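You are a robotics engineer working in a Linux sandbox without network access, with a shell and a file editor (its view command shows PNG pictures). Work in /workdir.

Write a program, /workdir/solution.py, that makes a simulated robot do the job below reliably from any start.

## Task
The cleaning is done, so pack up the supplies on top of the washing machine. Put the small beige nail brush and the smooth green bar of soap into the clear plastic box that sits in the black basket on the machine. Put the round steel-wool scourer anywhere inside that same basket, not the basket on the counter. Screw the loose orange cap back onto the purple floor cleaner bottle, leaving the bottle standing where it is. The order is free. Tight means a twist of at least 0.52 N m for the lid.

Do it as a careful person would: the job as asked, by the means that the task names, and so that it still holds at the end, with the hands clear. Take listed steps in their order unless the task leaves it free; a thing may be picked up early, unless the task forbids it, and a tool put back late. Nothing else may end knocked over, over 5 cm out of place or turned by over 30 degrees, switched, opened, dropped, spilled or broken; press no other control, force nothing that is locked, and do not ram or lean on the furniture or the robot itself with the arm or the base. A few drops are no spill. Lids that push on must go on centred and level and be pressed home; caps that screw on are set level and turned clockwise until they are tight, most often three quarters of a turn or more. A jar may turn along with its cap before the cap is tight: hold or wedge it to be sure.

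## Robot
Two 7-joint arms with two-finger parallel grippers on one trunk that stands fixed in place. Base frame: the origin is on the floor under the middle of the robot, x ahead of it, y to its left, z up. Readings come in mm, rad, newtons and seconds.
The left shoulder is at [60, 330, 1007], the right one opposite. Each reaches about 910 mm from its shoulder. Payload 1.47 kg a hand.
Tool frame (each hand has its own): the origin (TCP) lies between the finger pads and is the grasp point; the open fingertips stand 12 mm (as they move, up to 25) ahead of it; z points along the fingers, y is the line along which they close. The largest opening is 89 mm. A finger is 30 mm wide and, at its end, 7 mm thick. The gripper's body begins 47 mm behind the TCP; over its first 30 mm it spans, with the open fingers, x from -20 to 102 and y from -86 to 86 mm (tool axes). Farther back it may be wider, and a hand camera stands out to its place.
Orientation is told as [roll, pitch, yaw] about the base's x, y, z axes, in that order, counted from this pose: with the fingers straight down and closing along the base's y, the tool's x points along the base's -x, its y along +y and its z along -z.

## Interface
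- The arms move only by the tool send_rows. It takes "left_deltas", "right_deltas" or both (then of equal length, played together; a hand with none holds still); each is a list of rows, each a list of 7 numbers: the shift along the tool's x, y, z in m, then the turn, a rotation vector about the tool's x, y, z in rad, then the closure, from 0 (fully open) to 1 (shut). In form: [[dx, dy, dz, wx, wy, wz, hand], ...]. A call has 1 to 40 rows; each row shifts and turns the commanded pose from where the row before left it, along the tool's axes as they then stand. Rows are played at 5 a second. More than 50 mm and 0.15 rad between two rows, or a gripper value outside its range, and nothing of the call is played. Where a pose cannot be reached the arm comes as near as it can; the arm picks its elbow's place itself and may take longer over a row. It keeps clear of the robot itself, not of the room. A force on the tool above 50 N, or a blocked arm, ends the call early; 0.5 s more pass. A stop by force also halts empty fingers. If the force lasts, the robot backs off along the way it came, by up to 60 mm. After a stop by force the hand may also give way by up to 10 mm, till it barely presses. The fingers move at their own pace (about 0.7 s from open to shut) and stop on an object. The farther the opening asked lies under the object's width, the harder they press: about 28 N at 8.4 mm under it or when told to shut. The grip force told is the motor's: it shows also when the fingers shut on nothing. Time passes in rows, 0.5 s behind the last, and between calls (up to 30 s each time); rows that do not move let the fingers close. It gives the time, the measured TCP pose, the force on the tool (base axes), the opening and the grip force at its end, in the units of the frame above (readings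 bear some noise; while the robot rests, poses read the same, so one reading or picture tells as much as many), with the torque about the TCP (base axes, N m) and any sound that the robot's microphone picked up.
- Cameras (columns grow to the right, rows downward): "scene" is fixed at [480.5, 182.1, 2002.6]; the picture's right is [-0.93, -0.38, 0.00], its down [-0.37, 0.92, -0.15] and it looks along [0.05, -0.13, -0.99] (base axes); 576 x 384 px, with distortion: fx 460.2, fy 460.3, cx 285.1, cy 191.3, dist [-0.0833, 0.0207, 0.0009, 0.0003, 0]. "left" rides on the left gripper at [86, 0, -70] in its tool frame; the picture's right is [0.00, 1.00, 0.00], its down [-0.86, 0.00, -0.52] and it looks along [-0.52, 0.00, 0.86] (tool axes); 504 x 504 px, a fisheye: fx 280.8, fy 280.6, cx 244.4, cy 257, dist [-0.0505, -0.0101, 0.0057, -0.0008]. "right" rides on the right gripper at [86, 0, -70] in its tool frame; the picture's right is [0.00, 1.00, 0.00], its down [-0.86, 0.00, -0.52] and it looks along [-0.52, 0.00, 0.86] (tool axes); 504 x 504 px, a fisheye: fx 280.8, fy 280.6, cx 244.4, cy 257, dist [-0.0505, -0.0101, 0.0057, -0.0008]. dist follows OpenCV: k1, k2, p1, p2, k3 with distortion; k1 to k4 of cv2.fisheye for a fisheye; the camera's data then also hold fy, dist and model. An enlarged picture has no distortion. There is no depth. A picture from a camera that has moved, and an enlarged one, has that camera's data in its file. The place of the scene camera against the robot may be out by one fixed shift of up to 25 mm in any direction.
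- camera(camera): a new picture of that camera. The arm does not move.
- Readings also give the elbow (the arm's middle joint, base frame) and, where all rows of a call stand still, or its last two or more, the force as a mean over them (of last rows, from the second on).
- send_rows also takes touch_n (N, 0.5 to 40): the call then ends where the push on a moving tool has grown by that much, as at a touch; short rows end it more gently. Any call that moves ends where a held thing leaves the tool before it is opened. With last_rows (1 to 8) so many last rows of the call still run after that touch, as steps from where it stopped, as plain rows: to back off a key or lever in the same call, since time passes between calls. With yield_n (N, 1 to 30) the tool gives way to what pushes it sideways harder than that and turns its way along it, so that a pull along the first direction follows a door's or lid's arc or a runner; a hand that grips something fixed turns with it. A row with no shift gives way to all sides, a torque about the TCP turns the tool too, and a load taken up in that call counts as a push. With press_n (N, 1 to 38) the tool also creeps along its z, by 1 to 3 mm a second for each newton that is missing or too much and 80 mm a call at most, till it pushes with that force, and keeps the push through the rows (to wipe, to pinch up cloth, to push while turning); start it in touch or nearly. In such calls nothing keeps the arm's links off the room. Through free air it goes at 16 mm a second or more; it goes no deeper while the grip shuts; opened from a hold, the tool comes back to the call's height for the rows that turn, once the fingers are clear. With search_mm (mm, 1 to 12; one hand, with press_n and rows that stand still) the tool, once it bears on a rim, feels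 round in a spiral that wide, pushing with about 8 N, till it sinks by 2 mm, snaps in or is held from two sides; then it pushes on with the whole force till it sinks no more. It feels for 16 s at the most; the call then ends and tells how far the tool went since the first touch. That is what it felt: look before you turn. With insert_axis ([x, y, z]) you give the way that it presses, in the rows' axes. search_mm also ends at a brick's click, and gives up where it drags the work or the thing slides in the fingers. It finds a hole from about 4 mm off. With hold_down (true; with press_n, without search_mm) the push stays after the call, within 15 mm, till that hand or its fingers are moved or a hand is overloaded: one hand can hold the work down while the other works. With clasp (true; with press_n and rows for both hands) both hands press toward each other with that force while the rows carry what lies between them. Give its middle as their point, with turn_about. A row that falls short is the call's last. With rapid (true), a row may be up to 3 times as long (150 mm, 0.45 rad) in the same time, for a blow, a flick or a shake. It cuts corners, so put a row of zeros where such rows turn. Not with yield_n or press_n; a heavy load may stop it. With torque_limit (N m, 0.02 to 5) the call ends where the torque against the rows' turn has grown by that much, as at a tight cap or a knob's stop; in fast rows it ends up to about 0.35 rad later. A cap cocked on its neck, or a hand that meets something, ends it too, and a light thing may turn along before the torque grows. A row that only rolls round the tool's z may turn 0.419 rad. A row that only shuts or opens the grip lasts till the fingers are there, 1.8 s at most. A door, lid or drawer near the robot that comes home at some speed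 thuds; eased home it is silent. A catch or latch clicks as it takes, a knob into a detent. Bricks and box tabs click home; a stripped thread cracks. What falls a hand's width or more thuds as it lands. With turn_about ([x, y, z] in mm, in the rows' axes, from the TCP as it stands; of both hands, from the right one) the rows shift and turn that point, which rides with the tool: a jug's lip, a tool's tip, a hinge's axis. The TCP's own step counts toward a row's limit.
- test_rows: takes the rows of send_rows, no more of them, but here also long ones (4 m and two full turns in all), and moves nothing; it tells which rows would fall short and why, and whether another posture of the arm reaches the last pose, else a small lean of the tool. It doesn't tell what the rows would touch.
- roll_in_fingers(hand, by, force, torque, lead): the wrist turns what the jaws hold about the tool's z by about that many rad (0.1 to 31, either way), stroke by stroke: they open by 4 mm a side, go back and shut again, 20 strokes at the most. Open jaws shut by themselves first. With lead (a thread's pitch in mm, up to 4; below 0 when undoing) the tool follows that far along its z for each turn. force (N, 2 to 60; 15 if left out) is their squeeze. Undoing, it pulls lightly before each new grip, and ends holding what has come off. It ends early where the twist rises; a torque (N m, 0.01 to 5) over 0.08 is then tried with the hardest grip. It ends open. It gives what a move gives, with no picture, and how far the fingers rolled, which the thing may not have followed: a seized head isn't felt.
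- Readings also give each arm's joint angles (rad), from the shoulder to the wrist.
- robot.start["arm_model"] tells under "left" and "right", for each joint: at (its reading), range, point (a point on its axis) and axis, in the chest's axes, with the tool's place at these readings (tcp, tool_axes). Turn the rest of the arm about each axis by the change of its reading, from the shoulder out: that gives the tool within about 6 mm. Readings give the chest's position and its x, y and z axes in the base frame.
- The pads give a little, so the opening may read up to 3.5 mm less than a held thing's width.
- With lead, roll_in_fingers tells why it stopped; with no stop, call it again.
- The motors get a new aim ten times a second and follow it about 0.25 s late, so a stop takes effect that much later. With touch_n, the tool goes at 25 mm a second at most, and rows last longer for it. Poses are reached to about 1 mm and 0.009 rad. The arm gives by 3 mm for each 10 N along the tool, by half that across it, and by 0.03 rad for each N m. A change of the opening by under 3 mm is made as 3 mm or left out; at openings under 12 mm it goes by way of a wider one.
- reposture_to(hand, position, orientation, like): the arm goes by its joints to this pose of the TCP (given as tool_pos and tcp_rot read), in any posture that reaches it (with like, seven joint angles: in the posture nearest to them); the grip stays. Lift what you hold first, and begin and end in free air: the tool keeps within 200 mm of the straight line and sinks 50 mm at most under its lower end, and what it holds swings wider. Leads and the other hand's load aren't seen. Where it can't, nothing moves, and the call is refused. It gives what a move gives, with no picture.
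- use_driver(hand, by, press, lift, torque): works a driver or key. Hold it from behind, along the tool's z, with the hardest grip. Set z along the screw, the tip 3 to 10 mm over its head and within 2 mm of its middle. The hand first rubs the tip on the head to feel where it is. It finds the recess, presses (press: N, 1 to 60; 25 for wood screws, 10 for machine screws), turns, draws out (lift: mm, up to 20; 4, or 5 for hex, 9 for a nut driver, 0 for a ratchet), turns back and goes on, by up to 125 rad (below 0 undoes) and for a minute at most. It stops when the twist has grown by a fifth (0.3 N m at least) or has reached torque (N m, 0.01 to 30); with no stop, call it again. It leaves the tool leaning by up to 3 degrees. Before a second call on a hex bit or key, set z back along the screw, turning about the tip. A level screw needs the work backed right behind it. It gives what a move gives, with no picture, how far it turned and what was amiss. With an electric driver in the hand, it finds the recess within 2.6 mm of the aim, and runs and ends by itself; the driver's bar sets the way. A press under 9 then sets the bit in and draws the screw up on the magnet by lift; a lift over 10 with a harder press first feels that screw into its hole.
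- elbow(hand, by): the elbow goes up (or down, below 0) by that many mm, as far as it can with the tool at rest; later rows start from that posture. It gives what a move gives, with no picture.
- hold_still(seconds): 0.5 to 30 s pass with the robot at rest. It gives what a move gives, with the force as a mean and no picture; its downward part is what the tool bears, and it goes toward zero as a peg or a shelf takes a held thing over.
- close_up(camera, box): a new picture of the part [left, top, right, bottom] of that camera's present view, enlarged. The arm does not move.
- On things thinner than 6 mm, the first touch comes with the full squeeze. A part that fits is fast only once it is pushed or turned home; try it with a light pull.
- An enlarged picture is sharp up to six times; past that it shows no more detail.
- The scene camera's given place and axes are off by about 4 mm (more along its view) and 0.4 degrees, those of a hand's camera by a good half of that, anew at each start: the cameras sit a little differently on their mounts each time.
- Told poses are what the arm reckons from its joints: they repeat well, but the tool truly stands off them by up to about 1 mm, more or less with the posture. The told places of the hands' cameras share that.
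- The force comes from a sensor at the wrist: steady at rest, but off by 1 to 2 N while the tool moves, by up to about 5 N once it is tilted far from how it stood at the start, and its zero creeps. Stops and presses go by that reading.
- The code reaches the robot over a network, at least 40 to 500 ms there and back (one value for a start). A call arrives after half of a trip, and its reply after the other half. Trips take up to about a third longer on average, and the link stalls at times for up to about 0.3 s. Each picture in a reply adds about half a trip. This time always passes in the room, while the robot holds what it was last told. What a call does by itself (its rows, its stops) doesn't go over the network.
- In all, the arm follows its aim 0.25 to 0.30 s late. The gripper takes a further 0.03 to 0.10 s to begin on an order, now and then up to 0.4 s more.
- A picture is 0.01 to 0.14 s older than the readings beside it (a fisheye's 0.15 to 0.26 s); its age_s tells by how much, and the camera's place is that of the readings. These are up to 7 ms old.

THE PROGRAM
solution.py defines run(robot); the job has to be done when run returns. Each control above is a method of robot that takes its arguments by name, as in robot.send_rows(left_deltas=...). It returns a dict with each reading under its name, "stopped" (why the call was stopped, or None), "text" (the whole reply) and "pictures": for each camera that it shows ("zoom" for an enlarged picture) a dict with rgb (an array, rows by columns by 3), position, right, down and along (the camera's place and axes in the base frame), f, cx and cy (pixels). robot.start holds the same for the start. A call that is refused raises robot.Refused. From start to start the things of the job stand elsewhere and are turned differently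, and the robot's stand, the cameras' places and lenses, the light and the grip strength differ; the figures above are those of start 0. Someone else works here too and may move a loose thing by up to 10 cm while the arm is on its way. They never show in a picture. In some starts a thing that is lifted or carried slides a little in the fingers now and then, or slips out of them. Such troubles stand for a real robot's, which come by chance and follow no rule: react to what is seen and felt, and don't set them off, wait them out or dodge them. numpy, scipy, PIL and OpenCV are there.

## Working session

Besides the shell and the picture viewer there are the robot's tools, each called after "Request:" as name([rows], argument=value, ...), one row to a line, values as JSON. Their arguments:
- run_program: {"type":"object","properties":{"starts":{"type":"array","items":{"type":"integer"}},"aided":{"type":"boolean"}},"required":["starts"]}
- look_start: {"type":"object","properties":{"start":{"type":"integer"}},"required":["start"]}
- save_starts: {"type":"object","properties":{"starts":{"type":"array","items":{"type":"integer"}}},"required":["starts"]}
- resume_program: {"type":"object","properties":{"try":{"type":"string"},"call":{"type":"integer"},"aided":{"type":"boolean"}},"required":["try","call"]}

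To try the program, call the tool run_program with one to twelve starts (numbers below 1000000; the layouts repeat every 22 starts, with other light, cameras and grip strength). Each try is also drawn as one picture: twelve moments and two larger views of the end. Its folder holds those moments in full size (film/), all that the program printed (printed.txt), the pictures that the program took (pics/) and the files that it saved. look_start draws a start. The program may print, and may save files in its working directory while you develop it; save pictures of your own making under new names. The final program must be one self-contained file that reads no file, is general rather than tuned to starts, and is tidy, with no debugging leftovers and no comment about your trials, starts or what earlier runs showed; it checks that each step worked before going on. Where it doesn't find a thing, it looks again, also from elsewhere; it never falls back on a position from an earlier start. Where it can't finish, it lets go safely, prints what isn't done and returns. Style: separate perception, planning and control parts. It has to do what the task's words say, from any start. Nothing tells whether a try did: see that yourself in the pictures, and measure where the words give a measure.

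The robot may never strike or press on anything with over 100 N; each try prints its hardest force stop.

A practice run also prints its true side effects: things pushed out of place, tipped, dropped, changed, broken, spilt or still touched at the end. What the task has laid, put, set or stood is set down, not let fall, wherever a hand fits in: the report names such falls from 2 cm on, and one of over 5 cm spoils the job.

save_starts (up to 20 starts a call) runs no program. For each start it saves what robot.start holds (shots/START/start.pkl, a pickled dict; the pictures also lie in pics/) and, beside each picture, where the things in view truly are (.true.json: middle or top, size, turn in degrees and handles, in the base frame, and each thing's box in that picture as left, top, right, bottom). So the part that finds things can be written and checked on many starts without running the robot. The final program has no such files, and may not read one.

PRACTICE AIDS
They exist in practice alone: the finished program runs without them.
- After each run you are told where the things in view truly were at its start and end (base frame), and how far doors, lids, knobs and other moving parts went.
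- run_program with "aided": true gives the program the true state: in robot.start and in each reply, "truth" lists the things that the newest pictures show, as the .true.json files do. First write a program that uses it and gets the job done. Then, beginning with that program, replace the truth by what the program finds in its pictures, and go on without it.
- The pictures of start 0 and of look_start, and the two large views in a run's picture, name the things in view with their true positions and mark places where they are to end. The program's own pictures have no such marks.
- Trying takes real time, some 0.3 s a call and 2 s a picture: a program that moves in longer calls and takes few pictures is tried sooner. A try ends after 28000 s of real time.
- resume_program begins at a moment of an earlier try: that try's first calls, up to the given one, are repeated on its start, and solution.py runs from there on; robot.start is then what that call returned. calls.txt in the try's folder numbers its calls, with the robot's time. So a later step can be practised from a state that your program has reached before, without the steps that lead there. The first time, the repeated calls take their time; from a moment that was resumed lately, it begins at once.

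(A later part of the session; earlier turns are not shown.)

```bash
cd /workdir && cat src/a_head.py src/b_things.py src/c_geometry.py src/e2_world.py
```

```text
"""Pack up the cleaning supplies on the washing machine and cap the floor cleaner.

Parts: what is known of the things, geometry, perception, planning, control, and the job itself.
Lengths are in mm, angles in rad, forces in N, and everything is in the robot's base frame.
"""
import itertools
from dataclasses import dataclass, field, replace

import cv2
import numpy as np
from scipy import ndimage
from scipy.spatial.transform import Rotation

HANDS = ("left", "right")
OTHER = {"left": "right", "right": "left"}
CAMERAS = ("scene", *HANDS)


class Trouble(Exception):
    """A step did not go as planned."""


class Refusal(Trouble):
    """The robot would not make a move."""


class NoWay(Trouble):
    """No free way was found for a move."""


# ======================================================================================
# What the things are like
# ======================================================================================

TOP_Z = 850.0                          # height of the machine's top
MACHINE_HALF = (280.0, 297.0)          # half its depth (front to back) and half its width
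BACK_GAP, SIDE_GAP = 45.0, 170.0       # room between it and the walls behind it and to its left
COUNTER_GAP, COUNTER_Z = 90.0, 1130.0  # room to its right, and the height of the clutter there
BAR_START, BAR_END, BAR_HALF_LENGTH, BAR_Z = -179.0, -96.0, 215.0, 856.0     # the raised bar along the front of the lid

BOX_FLOOR_Z, BOX_RIM_Z = 858.0, 920.0
BOX_FLOOR_HALF, BOX_RIM_HALF, BOX_CORNER = (84.5, 49.5), (94.5, 59.5), 20.0
BASKET_FLOOR_Z, BASKET_RIM_Z = 855.0, 996.0
BASKET_FLOOR_HALF, BASKET_RIM_HALF, BASKET_CORNER = (138.0, 102.0), (156.0, 120.0), 58.0
BASKET_HANDLE_REACH = 191.0
BOX_OFFSET = 24.0                      # the cloth leaves the box this far off the basket's middle
CLOTH_HALF_LENGTH, CLOTH_BULGE = 120.0, 8.0

NECK_Z = 1098.0
MOUTH_HEIGHT, MOUTH_RADIUS = 234.5, 16.5
# height above the machine, half-width and half-thickness of the bottle
BOTTLE_PROFILE = np.array([(0, 46.2, 27.7), (8, 47.7, 28), (80, 50, 29), (120, 50.6, 29.7), (145, 50, 30.5), (165, 47, 29.2),
                           (185, 38.8, 26), (205, 27.5, 21.3), (222, 16.5, 16.5), (MOUTH_HEIGHT, 16, 16)])


@dataclass(frozen=True)
class Shape:
    """A small thing as it lies: a slab with rounded corners."""
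    length: float
    width: float
    height: float
    corner: float
    tip_height: float      # how far over its underside the fingertips stay
    profile: tuple = ()    # heights on its coloured part, each with how far the side is set in there

    @property
    def round(self):
        return self.length == self.width

    def sag(self, pitch):
        """How much lower it reaches when it is pitched about its middle."""
        return (self.height * (abs(np.cos(pitch)) - 1) + self.length * abs(np.sin(pitch))) / 2


SHAPES = {"soap": Shape(87, 56.6, 30, 22.5, 6, ((0, 10), (2, 5), (7, 1.5), (15, 0), (23, 1.5), (28, 5), (30, 10))),
          "brush": Shape(95, 36, 34, 12, 11, ((15, 2.5), (17.5, 0), (31, 0), (34, 3))),
          "cap": Shape(38.8, 38.8, 24, 19.4, 6, ((0, 0), (22, 0), (23.4, 0.6), (24, 2))),
          "scourer": Shape(74, 74, 35, 37, 7)}


# ======================================================================================
# Geometry
# ======================================================================================

X, Y, Z = np.eye(3)
FINGERS_DOWN = np.diag([-1.0, 1.0, -1.0])


def turn(axis, angle):
    """Rotation matrices about one unit axis, for an angle or an array of angles."""
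    k = np.cross(np.eye(3), axis)
    angle = np.asarray(angle, float)[..., None, None]
    return np.eye(3) + np.sin(angle) * k + (1 - np.cos(angle)) * (k @ k)


def tool_axes(yaw, pitch=0.0, roll=0.0):
    """Tool orientation over a thing whose length lies along yaw: pitched about the closing line, then rolled."""
    return turn(Z, yaw) @ turn(X, roll) @ turn(Y, pitch) @ FINGERS_DOWN


def roll_pitch_yaw(axes):
    """A tool orientation as the robot tells it."""
    spin = axes @ FINGERS_DOWN
    yaw = np.arctan2(spin[1, 0], spin[0, 0])
    rest = turn(Z, -yaw) @ spin
    return [float(np.arctan2(-rest[1, 2], rest[1, 1])), float(np.arctan2(-rest[2, 0], rest[0, 0])), float(yaw)]


def rotation_between(start, end):
    """Rotation vector(s), in base axes, that take one orientation to another."""
    return Rotation.from_matrix(end @ np.swapaxes(start, -1, -2)).as_rotvec()


def wrap(angle, period=2 * np.pi):
    return (angle + period / 2) % period - period / 2


def quarter_turns(angle):
    return float(np.round(angle / (np.pi / 2)) * np.pi / 2)


def unit(vector):
    return vector / np.linalg.norm(vector, axis=-1, keepdims=True)


def outline_distance(u, v, half_u, half_v, corner):
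    """Signed distance from a rounded rectangle's outline; below zero inside."""
    du, dv = np.abs(u) - half_u + corner, np.abs(v) - half_v + corner
    return np.hypot(np.maximum(du, 0), np.maximum(dv, 0)) + np.minimum(np.maximum(du, dv), 0) - corner


def outline(half_u, half_v, corner, spacing):
    """Evenly spaced points on a rounded rectangle, and its outward normals there."""
    angles = np.concatenate([np.linspace(k, k + 1, 12) for k in range(4)]) * np.pi / 2
    signs = np.repeat([(1, 1), (-1, 1), (-1, -1), (1, -1)], 12, axis=0)
    normals = np.stack([np.cos(angles), np.sin(angles)], 1)
    dense = np.hstack([signs * (half_u - corner, half_v - corner) + corner * normals, normals])
    dense = np.vstack([dense, dense[:1]])
    along = np.r_[0, np.cumsum(np.linalg.norm(np.diff(dense[:, :2], axis=0), axis=1) + 1e-9)]
    at = np.linspace(0, along[-1], int(np.ceil(along[-1] / spacing)), endpoint=False)
    even = np.stack([np.interp(at, along, column) for column in dense.T], 1)
    return even[:, :2], unit(even[:, 2:])


@dataclass(frozen=True)
class Place:
    """Where something stands, seen from above, and the height of what it stands on."""
    x: float
    y: float
    yaw: float = 0.0
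    z: float = TOP_Z
    pitch: float = 0.0      # how a thing that has tumbled is turned about its middle
    roll: float = 0.0

    @property
    def xy(self):
        return np.array([self.x, self.y])

    @property
    def upright(self):
        return self.pitch == self.roll == 0

    @property
    def on_its_side(self):
        return abs(np.sin(self.roll)) > np.sqrt(0.5)

    @property
    def axes(self):
        return turn(Z, self.yaw) @ turn(Y, self.pitch) @ turn(X, self.roll)

    def local(self, points):
        """Coordinates of points along and across this place's direction."""
        dx, dy = points[..., 0] - self.x, points[..., 1] - self.y
        c, s = np.cos(self.yaw), np.sin(self.yaw)
        return c * dx + s * dy, c * dy - s * dx

    def point(self, u, v, z):
        """Base-frame point(s) at u along and v across this place's direction, at height z."""
        c, s = np.cos(self.yaw), np.sin(self.yaw)
        return np.stack(np.broadcast_arrays(self.x + c * u - s * v, self.y + s * u + c * v, z), -1).astype(float)

    def shifted(self, u, v, yaw=0.0, z=None):
        x, y, _ = self.point(u, v, 0.0)
        return Place(float(x), float(y), self.yaw + yaw, self.z if z is None else z)


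def place_of(position, axes, z):
    """The place of something whose length lies along the first of its axes."""
    return Place(float(position[0]), float(position[1]), float(np.arctan2(axes[1, 0], axes[0, 0])), z)


def lying(shape, middle, axes, slack):
    """The place of a thing with this middle and these axes; within the slack of resting flat on a side, it does so."""
    if shape.round:
        roll = np.pi * (axes[2, 2] < -0.5)
        top = axes[:, 2] * np.cos(roll)
        yaw, pitch = np.arctan2(top[1], top[0]), np.arctan2(np.hypot(*top[:2]), top[2])
    else:
        yaw, pitch, roll = Rotation.from_matrix(axes).as_euler("ZYX")
    if abs(pitch) < slack and abs(wrap(roll, np.pi / 2)) < slack:
        pitch, roll = 0.0, quarter_turns(roll)
    return Place(middle[0], middle[1], yaw, middle[2] - shape.height / 2, pitch, roll)


def apart(one, other):
    """How far two places are apart, seen from above."""
    return float(np.linalg.norm(one.xy - other.xy))


def twist(old, new):
    """The least turn from one place to another for something that looks the same from both ends."""
    return float(wrap(new.yaw - old.yaw, np.pi))


def moved_with(pose, old, new):
    """A pose (position, axes) that has gone along with something from its old place to its new one."""
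    spin = turn(Z, twist(old, new))
    return new.point(0, 0, 0) + spin @ (pose[0] - old.point(0, 0, 0)), spin @ pose[1]


# ======================================================================================
# Planning: obstacles and free moves
# ======================================================================================

ARM_MARGIN = 14.0       # always kept round the arm's links
HAND_MARGIN = 30.0      # kept round the hand and its load on moves through free air


@dataclass
class World:
    """What is known of the scene."""
    machine: Place
    box: Place = None
    basket: Place = None     # its v axis points to the side where the cloth hangs
    bottle: Place = None
    things: dict = field(default_factory=dict)

    def in_basket(self, points):
        return outline_distance(*self.basket.local(points), *BASKET_RIM_HALF, BASKET_CORNER) < 0

    def in_box(self, points):
        return outline_distance(*self.box.local(points), *BOX_FLOOR_HALF, BOX_CORNER) < 0

    def support_z(self, point):
        """The height of what a thing would lie on here."""
        if self.basket and self.in_basket(point):
            return BOX_FLOOR_Z
        u, v = self.machine.local(point)
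        return BAR_Z if BAR_START < u < BAR_END and abs(v) < BAR_HALF_LENGTH else TOP_Z

    def taken(self, name, place):
        """Whether another thing is known to lie at a place on the machine."""
        others = [other for key, other in self.things.items() if key != name and abs(other.z - place.z) < 7]
        return not (self.basket and self.in_basket(place.xy)) and any(apart(other, place) < 33 for other in others)

    def neighbours(self, name):
        """The other things that lie within a hand's span of one."""
        return [key for key, other in self.things.items() if key != name and apart(other, self.things[name]) < 130]

    def things_under(self, z):
        """The things that something set down at this height would lie on top of."""
        return [name for name, place in self.things.items() if place.z + SHAPES[name].height < z + 6]

    def move_box(self, box):
        """Take a new place for the box; the basket goes with it, and so does what lies in it if it has clearly moved."""
        def along(place):
            x, y, _ = moved_with((place.point(0, 0, 0), np.eye(3)), self.box, box)[0]
            return replace(place, x=x, y=y, yaw=place.yaw + twist(self.box, box))

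        if apart(self.box, box) > 12:
            self.things.update({name: along(place) for name, place in self.things.items() if self.in_basket(place.xy)})
        self.basket, self.box = along(self.basket), box

    def room_gap(self, points):
        """Distance from the walls, the counter beside the machine and the robot's camera mast."""
        u, v = self.machine.local(points)
        walls = np.minimum(MACHINE_HALF[0] + BACK_GAP - u, MACHINE_HALF[1] + SIDE_GAP - v)
        counter = np.maximum(np.maximum(v + MACHINE_HALF[1] + COUNTER_GAP, -MACHINE_HALF[0] - u), points[..., 2] - COUNTER_Z)
        return np.minimum(np.minimum(walls, counter), np.hypot(points[..., 0] + 150, points[..., 1]) - 60)

    def top_gap(self, points):
        """Distance from the machine; while the tall things on it are not found, it counts as that much higher."""
        height = TOP_Z if self.bottle and self.basket else NECK_Z
        return np.maximum(outline_distance(*self.machine.local(points), *MACHINE_HALF, 30.0), points[..., 2] - height)

    def basket_gap(self, points):
        u, v = self.basket.local(points)
        z = points[..., 2]
        wall = tub_wall_gap(u, v, z, BASKET_FLOOR_Z, BASKET_RIM_Z, BASKET_FLOOR_HALF, BASKET_RIM_HALF, BASKET_CORNER) - 4
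        wall -= CLOTH_BULGE * ((v > 0) & (np.abs(u) < CLOTH_HALF_LENGTH))
        handle_middle = (BASKET_HANDLE_REACH + BASKET_RIM_HALF[0]) / 2
        handles = np.maximum(outline_distance(np.abs(u) - handle_middle, v, BASKET_HANDLE_REACH - handle_middle, 62, 10),
                             np.abs(z - BASKET_RIM_Z + 8) - 10)
        return np.minimum(wall, handles)

    def box_gap(self, points):
        u, v = self.box.local(points)
        floor_half = np.add(BOX_FLOOR_HALF, 2)
        return tub_wall_gap(u, v, points[..., 2], BOX_FLOOR_Z, BOX_RIM_Z, floor_half, BOX_RIM_HALF, BOX_CORNER) - 2

    def bottle_gap(self, points):
        u, v = self.bottle.local(points)
        height = points[..., 2] - TOP_Z
        half_u, half_v = (np.interp(height, BOTTLE_PROFILE[:, 0], BOTTLE_PROFILE[:, k]) for k in (1, 2))
        return above_or_beside(outline_distance(u, v, half_u, half_v, 0.9 * half_v), points[..., 2] - NECK_Z - 6)

    def thing_gap(self, name, points):
        place, shape = self.things[name], SHAPES[name]
        beside = outline_distance(*place.local(points), shape.length / 2, shape.width / 2, shape.corner)
        return above_or_beside(beside, points[..., 2] - place.z - shape.height)

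    def gap(self, points, ignore=()):
        """Distance of points from the nearest obstacle that is not named in ignore."""
        gap = self.room_gap(points)
        if "top" not in ignore:
            gap = np.minimum(gap, self.top_gap(points))
        low = points[..., 2] < NECK_Z + 120
        near, gaps = points[low], [gap[low]]
        for name, measure in (("basket", self.basket_gap), ("box", self.box_gap), ("bottle", self.bottle_gap)):
            if getattr(self, name) is not None and name not in ignore:
                gaps.append(measure(near))
        gaps += [self.thing_gap(name, near) for name in self.things if name not in ignore]
        gap[low] = np.min(gaps, 0)
        return gap


def above_or_beside(beside, above):
    return np.hypot(np.maximum(beside, 0), np.maximum(above, 0)) + np.minimum(np.maximum(beside, above), 0)


def tub_wall_gap(u, v, z, floor_z, rim_z, floor_half, rim_half, corner):
    """Distance from the middle of the flaring wall of an open tub."""
    half_u, half_v = (np.interp(z, (floor_z, rim_z), (floor_half[k], rim_half[k])) for k in (0, 1))
    return np.hypot(outline_distance(u, v, half_u, half_v, corner), np.maximum(z - rim_z, 0))


def carried(balls, position, axes):
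    """Base-frame centres of tool-frame balls at the given tool poses."""
    return position[..., None, :] + balls[:, :3] @ np.swapaxes(axes, -1, -2)


def ball_gap(centres, radii, other_centres, other_radii):
    """Least distance between two sets of balls."""
    squared = ((centres ** 2).sum(-1)[..., :, None] + (other_centres ** 2).sum(-1)[..., None, :]
               - 2 * centres @ np.swapaxes(other_centres, -1, -2))
    return (np.sqrt(np.maximum(squared, 0)) - radii[:, None] - other_radii).min((-1, -2))


def coarse(balls):
    """Fewer and larger balls for checks of the robot against itself."""
    small = balls[balls[:, 3] < 8][::7] + (0, 0, 0, 9)
    return np.vstack([small, balls[balls[:, 3] >= 8]])


class Space:
    """The free space of one arm, with the other arm standing still where its balls are given."""

    def __init__(self, world, arm, other_balls=None):
        self.world, self.arm, self.other = world, arm, other_balls

    def hand_gap(self, position, axes, balls, ignore=()):
        """Clearance of what rides on the tool (balls in the tool frame) from the scene."""
        return (self.world.gap(carried(balls, position, axes), ignore) - balls[:, 3]).min(-1)

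    def arm_gap(self, q, balls):
        """Clearance of the links from the scene, and of links and hand from the robot itself, less ARM_MARGIN."""
        link, radii = self.arm.ball_link, ARM_BALLS[:, 4]
        links, balls = self.arm.balls(q), coarse(balls)
        hand = carried(balls, *self.arm.tool(q))
        moving, inner, outer = link > 1, link < 3, link > 5
        gap = (self.world.gap(links[..., moving, :]) - radii[moving]).min(-1)
        gap = np.minimum(gap, ball_gap(hand, balls[:, 3], links[..., link < 6, :], radii[link < 6]) + 8)
        gap = np.minimum(gap, ball_gap(links[..., outer, :], radii[outer], links[..., inner, :], radii[inner]))
        own, own_radii = np.concatenate([links[..., moving, :], hand], -2), np.r_[radii[moving], balls[:, 3]]
        if self.other is not None:
            gap = np.minimum(gap, ball_gap(own, own_radii, self.other[:, :3], self.other[:, 3]))
        return gap - ARM_MARGIN


class Router:
    """Finds straight joint moves through free air from one posture to another."""

    def __init__(self, space, start, goal, balls, over_machine):
        self.space, self.balls, self.over_machine = space, balls, over_machine
        self.ends = np.array([start, goal])
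        self.end_slack = self.slack(self.ends)

    def slack(self, q):
        """Room to spare for the hand, for the links, and before a load would hang beyond the machine's edge."""
        position, axes = self.space.arm.tool(q)
        inside = -outline_distance(*self.space.world.machine.local(position), *MACHINE_HALF, 30.0)
        return np.stack([self.space.hand_gap(position, axes, self.balls) - HAND_MARGIN, self.space.arm_gap(q, self.balls) - 6,
                         inside - 30 if self.over_machine else np.zeros(len(q))], -1)

    def clear(self, q):
        """Which postures are free; next to an end that is itself tight, less room will do."""
        least = self.end_slack[:, None] + 25 * joint_distance(self.ends[:, None], q)[..., None]
        return np.all(self.slack(q) >= np.minimum(least.min(0), 0) - 3, -1)

    def line(self, a, b):
        return np.linspace(a, b, int(np.ceil(np.abs(b - a) @ (700, 700, 450, 500, 280, 280, 110) / 22)) + 2)

    def free(self, a, b):
        q = self.line(a, b)
        return bool(self.clear(q[::6]).all() and self.clear(q).all())

    def route(self):
        """The postures to go through after the start, or None."""
        start, goal = self.ends
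        if self.free(start, goal):
            return self.legs([start, goal])
        ways = [self.shortened(way) for way in itertools.islice(self.ways(), 12)]
        return self.legs(min(ways, key=lambda way: joint_distance(way[:-1], way[1:]).sum())) if ways else None

    def ways(self, attempts=300):
        """Grow a tree of free moves from each end, and yield a way whenever the trees meet."""
        start, goal = self.ends
        random = np.random.default_rng(0)
        trees = [[[start]], [[goal]]]       # each node is the way to it from its tree's root
        for attempt in range(attempts):
            tree, other = trees[attempt % 2], trees[1 - attempt % 2]
            target = start + random.uniform(-0.1, 1.1, 7) * (goal - start) + random.normal(size=7) * (0.3, 0.3, 0.2, 0.4, 0.3, 0.3, 0.4)
            target = np.clip(target, *self.space.arm.limits.T)
            way = min(tree, key=lambda way: joint_distance(way[-1], target))
            q = self.line(way[-1], target)[:50]
            steps = np.argmin(np.r_[self.clear(q), False]) * 3 // 4
            if steps >= 2:
                way = way + [q[steps]]
                tree.append(way)
                link = min(other, key=lambda link: joint_distance(link[-1], way[-1]))
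                if self.free(way[-1], link[-1]):
                    yield link + way[::-1] if attempt % 2 else way + link[::-1]

    def shortened(self, way):
        """The same way without the postures that can be left out."""
        kept = [0]
        while kept[-1] < len(way) - 1:
            at = kept[-1]
            kept.append(next(k for k in range(len(way) - 1, at, -1) if k == at + 1 or self.free(way[at], way[k])))
        return np.array(way)[kept]

    def legs(self, way):
        """The way's postures after the first, with more put in where the tool would bow or dip more than the arm allows."""
        postures = []
        for a, b in zip(way[:-1], way[1:]):
            tool = self.space.arm.tool(np.linspace(a, b, 12))[0]
            bow = np.linalg.norm(tool - np.linspace(tool[0], tool[-1], 12), axis=1).max()
            dip = tool[[0, -1], 2].min() - tool[:, 2].min()
            postures += self.legs([a, (a + b) / 2, b]) if bow > 130 or dip > 30 else [b]
        return postures


def joint_distance(a, b):
    return np.linalg.norm((b - a) * (1.5, 1.5, 1.0, 1.2, 0.8, 0.8, 0.3), axis=-1)
```

```bash
cd /workdir && cat src/e3_carry.py src/e4_bottle.py src/f1_control.py
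```

```text
# ======================================================================================
# Planning: taking things and setting them down
# ======================================================================================

PITCHES = np.radians((0, 10, -10, 20, -20, 30, 40))
TIPPING_PITCHES = np.radians((0, 25, 55, -30, 90, -90))
ROLLS = np.radians((0, 7, -7, 14, -14, 21, -21))
TILTS = np.radians((8, -8, 16, -16))     # where a thing cannot be set down level, one of its ends may touch first
TOPPLING_ROLL = np.radians(50)           # a brush that is set down this far off its side falls onto its back
TOPPLING_LIFT = 13.0                     # room for the finger that is then under it
WRIST_BEHIND_TCP, WRIST_REACH = 247.0, 728.0
LEAST_TIP_HEIGHT = 6.0  # a thing that has tumbled is taken as low as this
ENTRY_GAP = 16.0        # room round the hand where a free move ends
WAYS_OUT = ((0, 0), (25, 0.1), (50, 0.2), (20, 0.3), (80, 0.1))     # how far a rising hand draws back and leans


@dataclass(eq=False)
class Reach:
    """A way in to a tool pose: the posture to start from in free air, and the straight legs from there."""
    entry: np.ndarray
    stops: list
    final: np.ndarray
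    cost: float = 0.0
    opening: float = OPEN_WIDTH     # of the empty hand on those legs


@dataclass
class Grip:
    """How a thing sits in the fingers: the middle of its underside and its axes, in the tool frame."""
    name: str
    foot: np.ndarray
    axes: np.ndarray
    roll: float = 0.0       # how a thing that has tumbled is turned about the first of these axes

    @classmethod
    def planned(cls, name, pitch, upright=True):
        """Across the thing's width, with the fingertips a little past its middle and over its underside."""
        shape, tool = SHAPES[name], tool_axes(0.0, pitch)
        tip = np.array([-8 * np.sin(pitch), 0, (shape.tip_height if upright else LEAST_TIP_HEIGHT) + 12 * abs(np.sin(pitch))])
        return cls(name, tip_reach(shape.width) * Z - tool.T @ tip, tool.T)

    def closed_on(self, place, tool):
        """The grip once the fingers of a tool with these axes have squared up the thing that lay at a place.

        The axes of a thing that lay on its side are taken askew, so that it topples where they are set down level.
        """
        roll = quarter_turns(place.roll) * np.sign(tool[:, 1] @ turn(Z, place.yaw)[:, 1])
        askew = TOPPLING_ROLL * np.round(np.sin(roll))
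        axes = self.axes @ turn(X, -askew)
        return replace(self, foot=self.middle - axes[:, 2] * SHAPES[self.name].height / 2, axes=axes, roll=roll + askew)

    @property
    def topples(self):
        return abs(wrap(self.roll, np.pi / 2)) > 0.1

    @property
    def middle(self):
        return self.foot + self.axes[:, 2] * SHAPES[self.name].height / 2

    def thing_pose(self, position, axes):
        """Where the thing's underside and its axes are when the tool is at this pose."""
        return position + axes @ self.foot, axes @ self.axes

    def released(self, position, axes):
        """How the thing comes to lie when a tool at this pose lets go of it."""
        return lying(SHAPES[self.name], position + axes @ self.middle, axes @ self.axes @ turn(X, self.roll), np.pi / 4)

    def tool_poses(self, foot, axes):
        """Where the tool is when the thing's underside is at foot and its axes are as given."""
        tool = axes @ self.axes.T
        return foot - tool @ self.foot, tool

    def load(self):
        """Balls that cover the thing's sides, in the tool frame."""
        shape, radius = SHAPES[self.name], 3.0
        rim, _ = outline(shape.length / 2 - radius, shape.width / 2 - radius, shape.corner - radius, 11.0)
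        centres = np.vstack([np.column_stack([rim, np.full(len(rim), z)]) for z in (radius, shape.height - radius)])
        return np.column_stack([self.foot + centres @ self.axes.T, np.full(len(centres), radius)])

    def balls(self, extra_opening=0.0):
        """Balls that cover the gripper with its load."""
        return np.vstack([hand_balls(min(SHAPES[self.name].width + extra_opening, OPEN_WIDTH)), self.load()])


def crowding(gap):
    """The cost of passing an obstacle this closely."""
    return 6 / (np.maximum(gap, -2) + 3)


def lowest(balls, position, axes):
    """The height down to which balls on the tool reach at the given poses."""
    return (position[:, 2:] + axes[:, 2] @ balls[:, :3].T - balls[:, 3]).min(1)


def reaches_from_above(space, position, axes, cost, balls, in_basket, least_gap, ignore, now, slanted=False):
    """Ways down to the cheapest of the given tool poses; their last leg goes straight down or, if slanted, along the fingers."""
    arm, ignore, tries = space.arm, ("top", *ignore), 24
    rise, heights = (66.0, (172.0,)) if in_basket else (50.0, (105.0, 180.0))
    keep = np.linalg.norm(position + rise * Z - WRIST_BEHIND_TCP * axes[..., 2] - arm.shoulder, axis=1) < WRIST_REACH
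    # bulky parts are kept farther from obstacles than the fingers and their load
    padded = balls + np.outer(balls[:, 3] > 7, (0, 0, 0, 4))
    keep &= lowest(padded, position, axes) > TOP_Z - 2
    position, axes, cost = position[keep], axes[keep], cost[keep]
    gap = space.hand_gap(position, axes, padded, ignore)
    order = np.argsort(cost + crowding(gap))
    order = order[gap[order] > least_gap]
    reaches = []
    for first in range(0, min(len(order), 12 * tries), tries):
        chosen = order[first:first + tries]
        index, q = arm.postures(position[chosen], axes[chosen])
        index = chosen[index]
        for (retreat, lean), height in itertools.product(WAYS_OUT, heights):
            if not len(index):
                break
            homeward = unit((arm.shoulder - position[index]) * (1, 1, 0))
            stops = [(position[index] + rise * (-1.2 * axes[index, :, 2] if slanted else Z), axes[index]),
                     (position[index] + height * Z + retreat * homeward,
                      Rotation.from_rotvec(lean * np.cross(Z, homeward)).as_matrix() @ axes[index])]
            path, good = arm.trace(q, stops)
            hand, links = np.full((2, len(q)), -np.inf)
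            gaps = space.hand_gap(*arm.tool(path[good]), padded, ignore)
            hand[good] = np.minimum(gaps.min(1), gaps[:, -1] - ENTRY_GAP)
            good &= hand > least_gap
            links[good] = space.arm_gap(path[good][:, [0, *range(path.shape[1] - 1, 0, -2)]], balls).min(1)
            good &= links > 0
            total = cost[index] + crowding(hand) + crowding(links + 8) + lean + 0.3 * np.abs(q[:, 2])
            total += 0.06 / (path[..., 3].min(1) - LEAST_ELBOW_BEND + 0.1)
            if now is not None:
                total += 0.5 * joint_distance(now, path[:, -1])
            reaches += [Reach(path[k, -1], [(stops[0][0][k], axes[index[k]]), (position[index[k]], axes[index[k]])], q[k], total[k])
                        for k in np.flatnonzero(good)]
            index, q = index[~good], q[~good]
        if len(reaches) >= 3:
            break
    return sorted(reaches, key=lambda reach: reach.cost)


def poses_over(grip, spots, tilts=(0.0,)):
    """Tool poses and their costs with the gripped thing on the spots (x, y, z, yaw, cost, pitch): either way round, and rolled a little."""
    shape, turns = SHAPES[grip.name], np.array(list(itertools.product((0, np.pi), ROLLS[:1] if grip.topples else ROLLS, tilts)))
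    (flip, roll, tilt), spots = np.tile(turns, (len(spots), 1)).T, np.repeat(spots, len(turns), 0)
    heading, pitch = turn(Z, spots[:, 3]), spots[:, 5]
    foot = spots[:, :3] + np.outer(0.4 * (shape.width * np.abs(np.sin(roll)) + shape.length * np.abs(np.sin(tilt))), Z)
    foot += shape.height / 2 * (Z - (heading @ turn(Y, pitch))[..., 2]) + grip.topples * TOPPLING_LIFT * Z
    position, axes = grip.tool_poses(foot, heading @ turn(X, roll) @ turn(Y, pitch + tilt) @ turn(Z, flip))
    return position, axes, spots[:, 4] + 9 * (roll ** 2 + tilt ** 2) + 1.2 * np.abs(roll)


def plan_picks(space, grip, now=None):
    """Ways to take a thing with this grip, best first."""
    world, place, shape = space.world, space.world.things[grip.name], SHAPES[grip.name]
    yaws = np.arange(12) * np.pi / 12 if shape.round and not place.pitch else [place.yaw]
    position, axes, cost = poses_over(grip, np.array([(place.x, place.y, place.z, yaw, 0, place.pitch) for yaw in yaws]))
    for opening in np.minimum(shape.width + np.array([28, 16, 8]), OPEN_WIDTH):
        balls = hand_balls(opening)
        clear = lowest(balls, position, axes) > max(place.z - shape.sag(place.pitch), world.support_z(place.xy)) + 2
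        reaches = reaches_from_above(space, position[clear], axes[clear], 2 * cost[clear], balls,
                                     world.in_basket(place.xy), 1.0, [grip.name, *world.things_under(place.z)], now)
        if reaches:
            return [replace(reach, opening=opening) for reach in reaches]
    return []


def plan_placings(space, grip, spots, now=None, tilts=(0.0,)):
    """Ways to set the held thing down on one of the spots, best first."""
    if not len(spots):
        return []
    reaches = reaches_from_above(space, *poses_over(grip, spots, tilts), grip.balls(RELEASE_PLAY), space.world.in_basket(spots[0, :2]),
                                 -1.0, [grip.name, *space.world.things_under(spots[0, 2])], now, grip.topples)
    return [replace(reach, opening=SHAPES[grip.name].width + RELEASE_PLAY) for reach in reaches]


def can_follow(space, reach, now, stops, balls, ignore):
    """Whether corrected stops are near enough to those of a reach, and the arm gets through them freely from where it is."""
    (planned, planned_axes), (position, axes) = reach.stops[-1], stops[-1]
    if np.linalg.norm(position - planned) > 20 or np.linalg.norm(rotation_between(planned_axes, axes)) > 0.25:
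        return False
    (path,), (good,) = space.arm.trace(now[None], stops)
    return good and space.hand_gap(*space.arm.tool(path), balls, ("top", *ignore)).min() > -2 and space.arm_gap(path, balls).min() > -6


def plan_grip(space, name, spots, pitches=PITCHES):
    """The grip with which one arm best takes a thing and sets it down on one of the spots, or None."""
    options = []
    for pitch in pitches:
        grip = Grip.planned(name, pitch, space.world.things[name].upright)
        picks = plan_picks(space, grip)
        placings = picks and plan_placings(space, grip, spots)
        if placings:
            options.append((picks[0].cost + placings[0].cost + 0.6 * abs(pitch), grip))
    return min(options, key=lambda option: option[0])[1] if options else None


def footprint_gaps(world, name, spots, ignore=()):
    """Clearance of a thing, were it lying on each of the spots."""
    load = Grip(name, np.zeros(3), np.eye(3)).load()
    return (world.gap(carried(load, spots[:, :3], turn(Z, spots[:, 3])), ("top", name, *ignore)) - load[:, 3]).min(-1)


def spot_grid(frame, us, vs, yaws, z):
    """Spots (x, y, z, yaw, cost, pitch) on a grid in a place's frame, and their coordinates in that frame."""
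    u, v, yaw = np.array(list(itertools.product(us, vs, yaws))).T
    return np.column_stack([frame.point(u, v, z), frame.yaw + yaw, np.zeros((len(u), 2))]), u, v, yaw


def best_spots(spots, gap, least_gap, count):
    order = np.argsort(spots[:, 4] + crowding(gap))
    return spots[order[gap[order] > least_gap][:count]]


def half_extent(name, yaw):
    """How far a thing that is turned by yaw reaches from its middle, along the direction that yaw counts from."""
    shape = SHAPES[name]
    return shape.corner + np.abs([np.cos(yaw), np.sin(yaw)]).T @ (shape.length / 2 - shape.corner, shape.width / 2 - shape.corner)


def box_spots(world, name, leave_room):
    """Spots on the box's floor; the first thing to go in keeps to one end."""
    spots, u, _, yaw = spot_grid(world.box, np.arange(-52, 53, 4), (-4, 0, 4), np.radians(np.arange(0, 180, 15)), BOX_FLOOR_Z)
    gap = footprint_gaps(world, name, spots)
    if leave_room:
        spots[:, 4] = 0.06 * np.maximum(14 + half_extent(name, yaw) - np.abs(u), 0)
        gap[np.abs(u) < half_extent(name, yaw)] = -np.inf
    return best_spots(spots, gap, 0.5, 90)


def packing_spots(world, name):
    """Where a thing is to go. The room beside the box is too narrow for the scourer, so it is laid on what the box holds."""
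    packed = [other for other in ("soap", "brush") if other != name and other in world.things and world.in_box(world.things[other].xy)]
    if name != "scourer" or not packed:
        return box_spots(world, name, name != "scourer" and not packed)
    spots, *_ = spot_grid(world.box, np.arange(-30, 31, 5), (0,), np.radians(np.arange(0, 180, 15)), BOX_FLOOR_Z + 32)
    spots[:, 4] = 0.03 * np.abs(np.linalg.norm(spots[:, :2] - world.things[packed[0]].xy, axis=1) - 15)
    return spots


def free_spots(world, name, shoulders):
    """Free spots on the flat part of the machine's lid, those that are nearest to both shoulders first."""
    spots, u, _, yaw = spot_grid(world.machine, np.arange(-70, 120, 22), np.arange(-190, 200, 25), np.radians(np.arange(0, 180, 30)), TOP_Z)
    spots[:, 4] = np.max([np.linalg.norm(spots[:, :2] - shoulder[:2], axis=1) for shoulder in shoulders], 0) / 120
    gap = footprint_gaps(world, name, spots)
    gap[(u - half_extent(name, yaw) < BAR_END + 3) | world.in_basket(spots[:, :2])] = -np.inf
    return best_spots(spots, gap / 12, 2.5, 60)


def tipped(spots, name, pitch, facing):
    """The same spots for a thing that is to lie pitched on them toward either end, by preference in the direction facing."""
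    spots = np.vstack([spots + (0, 0, SHAPES[name].sag(pitch), 0, 0, way) for way in {pitch, -pitch}])
    spots[:, 4] -= np.sin(spots[:, 5]) * np.cos(spots[:, 3] - facing)
    return spots


def airy_reaches(space, position, axes):
    """Postures for those of the given tool poses that leave an open hand plenty of room, in their order."""
    _, q = space.arm.postures(position, axes, (0.0,))
    balls = hand_balls(OPEN_WIDTH)
    if len(q):
        q = q[(space.hand_gap(*space.arm.tool(q), balls) > 55) & (space.arm_gap(q, balls) > 4)]
    return [Reach(posture, [], posture) for posture in q]


def plan_rests(space):
    """Ways to hold the hand high up beside its shoulder, out of the other arm's way and the scene camera's."""
    bearings = -space.arm.side * np.radians((60, 45, 30, 15, 0, -10, -20, -30))
    position = Place(*space.arm.shoulder[:2]).point(270 * np.cos(bearings), 270 * np.sin(bearings), 1290.0)
    return airy_reaches(space, position, tool_axes(bearings + np.pi))


def plan_lookouts(space, point, now):
    """Ways to aim the hand's camera at a point from high above, the nearest first."""
    axes = tool_axes(np.arange(8) * np.pi / 4)
    reaches = airy_reaches(space, point - axes @ (CAMERA_IN_TOOL + 480 * CAMERA_SIGHT), axes)
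    return sorted(reaches, key=lambda reach: joint_distance(now, reach.entry))


def plan_inspections(space, point, now):
    """Ways to look down at a point from three sides, best first. The hand keeps its axes, so that its camera's errors stay the same."""
    height, yaw = np.array(list(itertools.product((260, 340, 420), np.arange(12) * np.pi / 6))).T
    axes, balls = tool_axes(yaw, 0.35), hand_balls(OPEN_WIDTH)
    eyes = np.array([point + np.outer(height, Z) + turn(Z, yaw) @ side for side in ((0, -85, 0), (110, 0, 0), (0, 85, 0))])
    hidden = (space.world.gap(np.linspace(point, eyes, 16)[3:], ["top"]).min(0) < 15).sum(0)
    positions = eyes - axes @ CAMERA_IN_TOOL
    index, q = space.arm.postures(positions[0], axes)
    if not len(q):
        return []
    path, good = space.arm.trace(q, [(position[index], axes[index]) for position in positions[1:]], step=40.0)
    good &= (space.hand_gap(*space.arm.tool(path), balls).min(1) > HAND_MARGIN) & (space.arm_gap(path, balls).min(1) > 0)
    cost = 2 * hidden[index] + height[index] / 100 + 0.5 * joint_distance(now, q) + np.abs(q[:, 2])
    reaches = [Reach(q[k], [(position[index[k]], axes[index[k]]) for position in positions], path[k, -1], cost[k]) for k in np.flatnonzero(good)]
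    return sorted(reaches, key=lambda reach: reach.cost)


# ======================================================================================
# Planning: one hand holds the bottle while the other screws the cap on
# ======================================================================================

SIDE_WRISTS = ((0.0, 1.4), (0.0, -0.6), (1.5, 1.0), (-1.5, 1.0), (2.6, 0.8), (-2.6, 0.8))
HOLD_OPENING, SCREWING_OPENING = 84.0, 58.0
HOLD_SHORTFALLS = np.arange(12.0, 33, 4)    # how far short of the bottle's middle the pads may press
CAP_HOVER, CAP_SINK = 38.0, 17.0    # the cap's edge over the neck while the hand looks, and under it once it is seated
SCREWING_Z = NECK_Z + 12            # height of the TCP
STROKE = 1.8                        # how far the wrist rolls for each new grip on the cap


def plan_bottle_holds(space):
    """Ways to take the bottle by its flat sides, best first."""
    bottle, arm = space.world.bottle, space.arm
    side, skew, dip, camera_up, height = np.array(list(itertools.product(
        (0, np.pi), np.radians((0, 11, -11)), np.radians((0, 15, 30, 45)), (0, 1), (110, 135, 155)))).T
    axes = np.where(camera_up[:, None, None] > 0, tool_axes(bottle.yaw + side + skew + np.pi, np.pi / 2 - dip),
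                    tool_axes(bottle.yaw + side + skew, dip - np.pi / 2))
    balls = hand_balls(HOLD_OPENING)
    positions = bottle.point(0, 0, TOP_Z + height) - HOLD_SHORTFALLS[:, None, None] * unit(axes[..., 2] * (1, 1, 0))
    free = (space.hand_gap(positions, axes, balls, ["bottle"]) > 8) & (space.hand_gap(positions, axes, balls) > 5)
    deepest, fits = free.argmax(0), np.flatnonzero(free.any(0))
    position = positions[deepest, np.arange(len(deepest))]
    index, q = arm.postures(position[fits], axes[fits], (0.0, -0.6, 0.6), SIDE_WRISTS)
    first = np.unique(np.round(q * 8), axis=0, return_index=True)[1]
    first = first[space.arm_gap(q[first], balls) > 0] if len(q) else first
    index, q = fits[index[first]], q[first]
    cost = 0.6 * dip[index] + 4 * np.abs(skew[index]) + 0.3 * np.abs(q[:, 2]) + 0.01 * np.abs(height[index] - 130)
    cost += (HOLD_SHORTFALLS[deepest[index]] / 22) ** 2
    reaches = []
    for back, up in ((80, 0), (55, 60), (20, 125)):
        if not len(q):
            break
        position_in, axes_in = position[index], axes[index]
        path, good = arm.trace(q, [(position_in - back * axes_in[..., 2] + up * Z, axes_in)], step=30.0)
        tools = arm.tool(path)
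        gap = np.minimum(space.hand_gap(*tools, balls, ["bottle"]).min(1) - 8, space.arm_gap(path[:, ::-2], balls).min(1))
        good &= (gap > 0) & (space.hand_gap(*tools, balls).min(1) > 1)
        total = cost + crowding(gap) + 0.003 * up + 0.15 / (np.abs(path[..., 5]).min(1) + 0.05)
        reaches += [Reach(path[k, -1], [(position_in[k], axes_in[k])], q[k], total[k], HOLD_OPENING) for k in np.flatnonzero(good)]
        index, q, cost = index[~good], q[~good], cost[~good]
    return sorted(reaches, key=lambda reach: reach.cost)


def plan_screwings(space, grip):
    """Ways to hold the cap over the bottle's neck, each with the balls that the arm sweeps to seat it and screw it on."""
    arm, bottle = space.arm, space.world.bottle
    yaws = np.arange(12) * np.pi / 6
    position, axes = grip.tool_poses(bottle.point(0, 0, NECK_Z + CAP_HOVER), turn(Z, yaws))
    index, q = arm.postures(position, axes, (0.0, -0.5, 0.5, -1.0, 1.0))
    keep = np.abs(q[:, 6]) + STROKE / 2 + 0.2 < arm.limits[6, 1]
    index, q = index[keep], q[keep]
    if not len(q):
        return []
    seated = position[index] - (CAP_HOVER + CAP_SINK) * Z
    path, good = arm.trace(q, [(seated, axes[index]), (bottle.point(0, 0, SCREWING_Z), tool_axes(yaws[index]))], step=40.0)
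    halves, free = zip(*(arm.trace(path[:, -1], [(bottle.point(0, 0, SCREWING_Z), tool_axes(yaws[index] + way * STROKE / 2))])
                         for way in (-1, 1)))
    balls, screwings = hand_balls(SCREWING_OPENING), []
    for k in np.flatnonzero(good & np.all(free, 0)):
        strokes = np.vstack([half[k, ::-2] for half in halves])
        swept = np.vstack([path[k, ::2], strokes])
        gap = min(space.arm_gap(swept, balls).min(), space.hand_gap(*arm.tool(swept), balls, ["bottle"]).min() - 8)
        if gap > 0:
            cover = np.vstack([arm.cover(p, balls) for p in (q[k], path[k, 2], halves[0][k, -1], halves[1][k, -1])]
                              + [arm.cover(p, balls)[len(ARM_BALLS):] for p in strokes])
            cost = crowding(gap) + 0.3 * abs(q[k, 2]) + 0.05 * abs(q[k, 6])
            screwings.append((Reach(q[k], [], path[k, -1], cost, SCREWING_OPENING), cover))
    return screwings


def plan_capping(world, grip, screwing_arm, holding_arm):
    """Pairs of ways for the screwing and the holding arm that keep clear of each other, best first."""
    holds = plan_bottle_holds(Space(world, holding_arm))[:250]
    if not holds:
        return []
    balls = hand_balls(HOLD_OPENING)
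    covers = np.array([np.vstack([holding_arm.cover(q, balls) for q in (hold.entry, hold.final)]) for hold in holds])
    hold_costs, pairs = np.array([hold.cost for hold in holds]), []
    for screwing, cover in plan_screwings(Space(world, screwing_arm), grip):
        gap = ball_gap(covers[..., :3], covers[0, :, 3], cover[:, :3], cover[:, 3]) - ARM_MARGIN
        cost = screwing.cost + hold_costs + crowding(gap)
        pairs += [(cost[k], screwing, holds[k]) for k in np.flatnonzero(gap > 0)]
    return sorted(pairs, key=lambda pair: pair[0])


def plan_cap_grip(world, screwing_arm, holding_arm):
    """The most upright grip with which one arm takes the cap easily and can then screw it on, or None."""
    options = []
    for pitch in PITCHES:
        grip = Grip.planned("cap", pitch)
        options += [(pick.cost + 2 * abs(pitch), grip) for pick in plan_picks(Space(world, screwing_arm), grip)[:1]]
    options.sort(key=lambda option: option[0])
    return next((grip for _, grip in options[:3] if plan_capping(world, grip, screwing_arm, holding_arm)), None)


# ======================================================================================
# Control: the robot's calls
# ======================================================================================

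class Body:
    """The robot's controls, with its latest readings. A call that is stopped when no stop was looked for is a trouble."""

    def __init__(self, robot):
        self.robot = robot
        self.readings = dict(robot.start)
        self.arms = {hand: Arm(robot.start, hand) for hand in HANDS}
        self.closure = dict.fromkeys(HANDS, 0.0)

    def call(self, control, may_stop=False, **arguments):
        try:
            reply = getattr(self.robot, control)(**arguments)
        except self.robot.Refused as refusal:
            raise Refusal(f"{control} was refused: {refusal}") from None
        self.readings.update(reply)
        if reply["stopped"] and not may_stop:
            raise Trouble(reply["stopped"])
        return reply

    def pose(self, hand):
        axes = Rotation.from_euler("xyz", self.readings[f"{hand}_tcp_rot"]).as_matrix() @ FINGERS_DOWN
        return np.array(self.readings[f"{hand}_tool_pos"], float), axes

    def joints(self, hand):
        return np.array(self.readings[f"{hand}_joint angles"], float)

    def width(self, hand):
        return float(self.readings[f"{hand}_gripper_width"])

    def squeezes(self, hand):
        return self.readings[f"{hand}_finger_force"] > 3

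    def torque(self, hand):
        """The twist in N m with which something holds back a clockwise turn of the tool, seen from above."""
        return float(self.readings[f"{hand}_ft_torque"][2])

    def balls(self, hand):
        """Balls (centre, radius) that cover one arm and its gripper as they stand."""
        return self.arms[hand].cover(self.joints(hand), hand_balls(self.width(hand)))

    def send(self, hand, rows, **options):
        """Play rows; tells whether they were cut short."""
        for first in range(0, len(rows), 40):
            batch = [[float(value) for value in row] for row in rows[first:first + 40]]
            if self.call("send_rows", **{f"{hand}_deltas": batch}, **options)["stopped"]:
                return True
        return False

    def glide(self, hand, stops, step=12.0, turn_step=0.08, **options):
        """Move the tool in straight lines through the given poses."""
        position, axes = self.pose(hand)
        rows = []
        for end, end_axes in stops:
            spin = axes.T @ rotation_between(axes, end_axes)
            count = int(np.ceil(max(np.linalg.norm(end - position) / step, np.linalg.norm(spin) / turn_step, 1)))
            for _ in range(count):
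                rows.append([*(axes.T @ (end - position) / count / 1000), *(spin / count), self.closure[hand]])
                axes = axes @ Rotation.from_rotvec(spin / count).as_matrix()
            position = end
        return self.send(hand, rows, **options)

    def feel(self, hand, position, axes, step=3.0):
        """Move gently toward a pose till the tool touches something; gives how far short of the pose it is then."""
        touched = self.glide(hand, [(position, axes)], step, may_stop=True, touch_n=3)
        return float(np.linalg.norm(self.pose(hand)[0] - position)) if touched else 0.0

    def press_down(self, hand, **options):
        down = self.pose(hand)[1].T @ -Z
        self.send(hand, [[0, 0, 0, 0, 0, 0, self.closure[hand]]] * 5, may_stop=True, press_n=8, insert_axis=down.tolist(), **options)

    def set_opening(self, hand, *widths, rise=0.0):
        """Go through the given openings, rising by so much on the way."""
        step = self.pose(hand)[1].T @ Z * rise / len(widths) / 1000
        closures = np.clip(1 - np.array(widths) / OPEN_WIDTH, 0, 1)
        self.closure[hand] = closures[-1]
        self.send(hand, [[*step, 0, 0, 0, closure] for closure in closures] + [[0, 0, 0, 0, 0, 0, closures[-1]]])

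    def repose(self, hand, q, in_halves=True):
        """Go to a posture by the joints, if need be in two halves; tells whether the robot would."""
        position, axes = self.arms[hand].tool(q)
        try:
            self.call("reposture_to", hand=hand, position=position.tolist(), orientation=roll_pitch_yaw(axes), like=q.tolist())
        except Refusal:
            return in_halves and all(self.repose(hand, goal, False) for goal in ((self.joints(hand) + q) / 2, q))
        return True

    def roll(self, hand, angle, step, lead=0.0):
        """Roll the downward tool clockwise in steps, sinking by lead for each turn."""
        count = max(int(np.ceil(abs(angle) / step)), 1)
        share = angle / count
        self.send(hand, [[0, 0, lead * share / (2000 * np.pi), 0, 0, share, self.closure[hand]]] * count)
```

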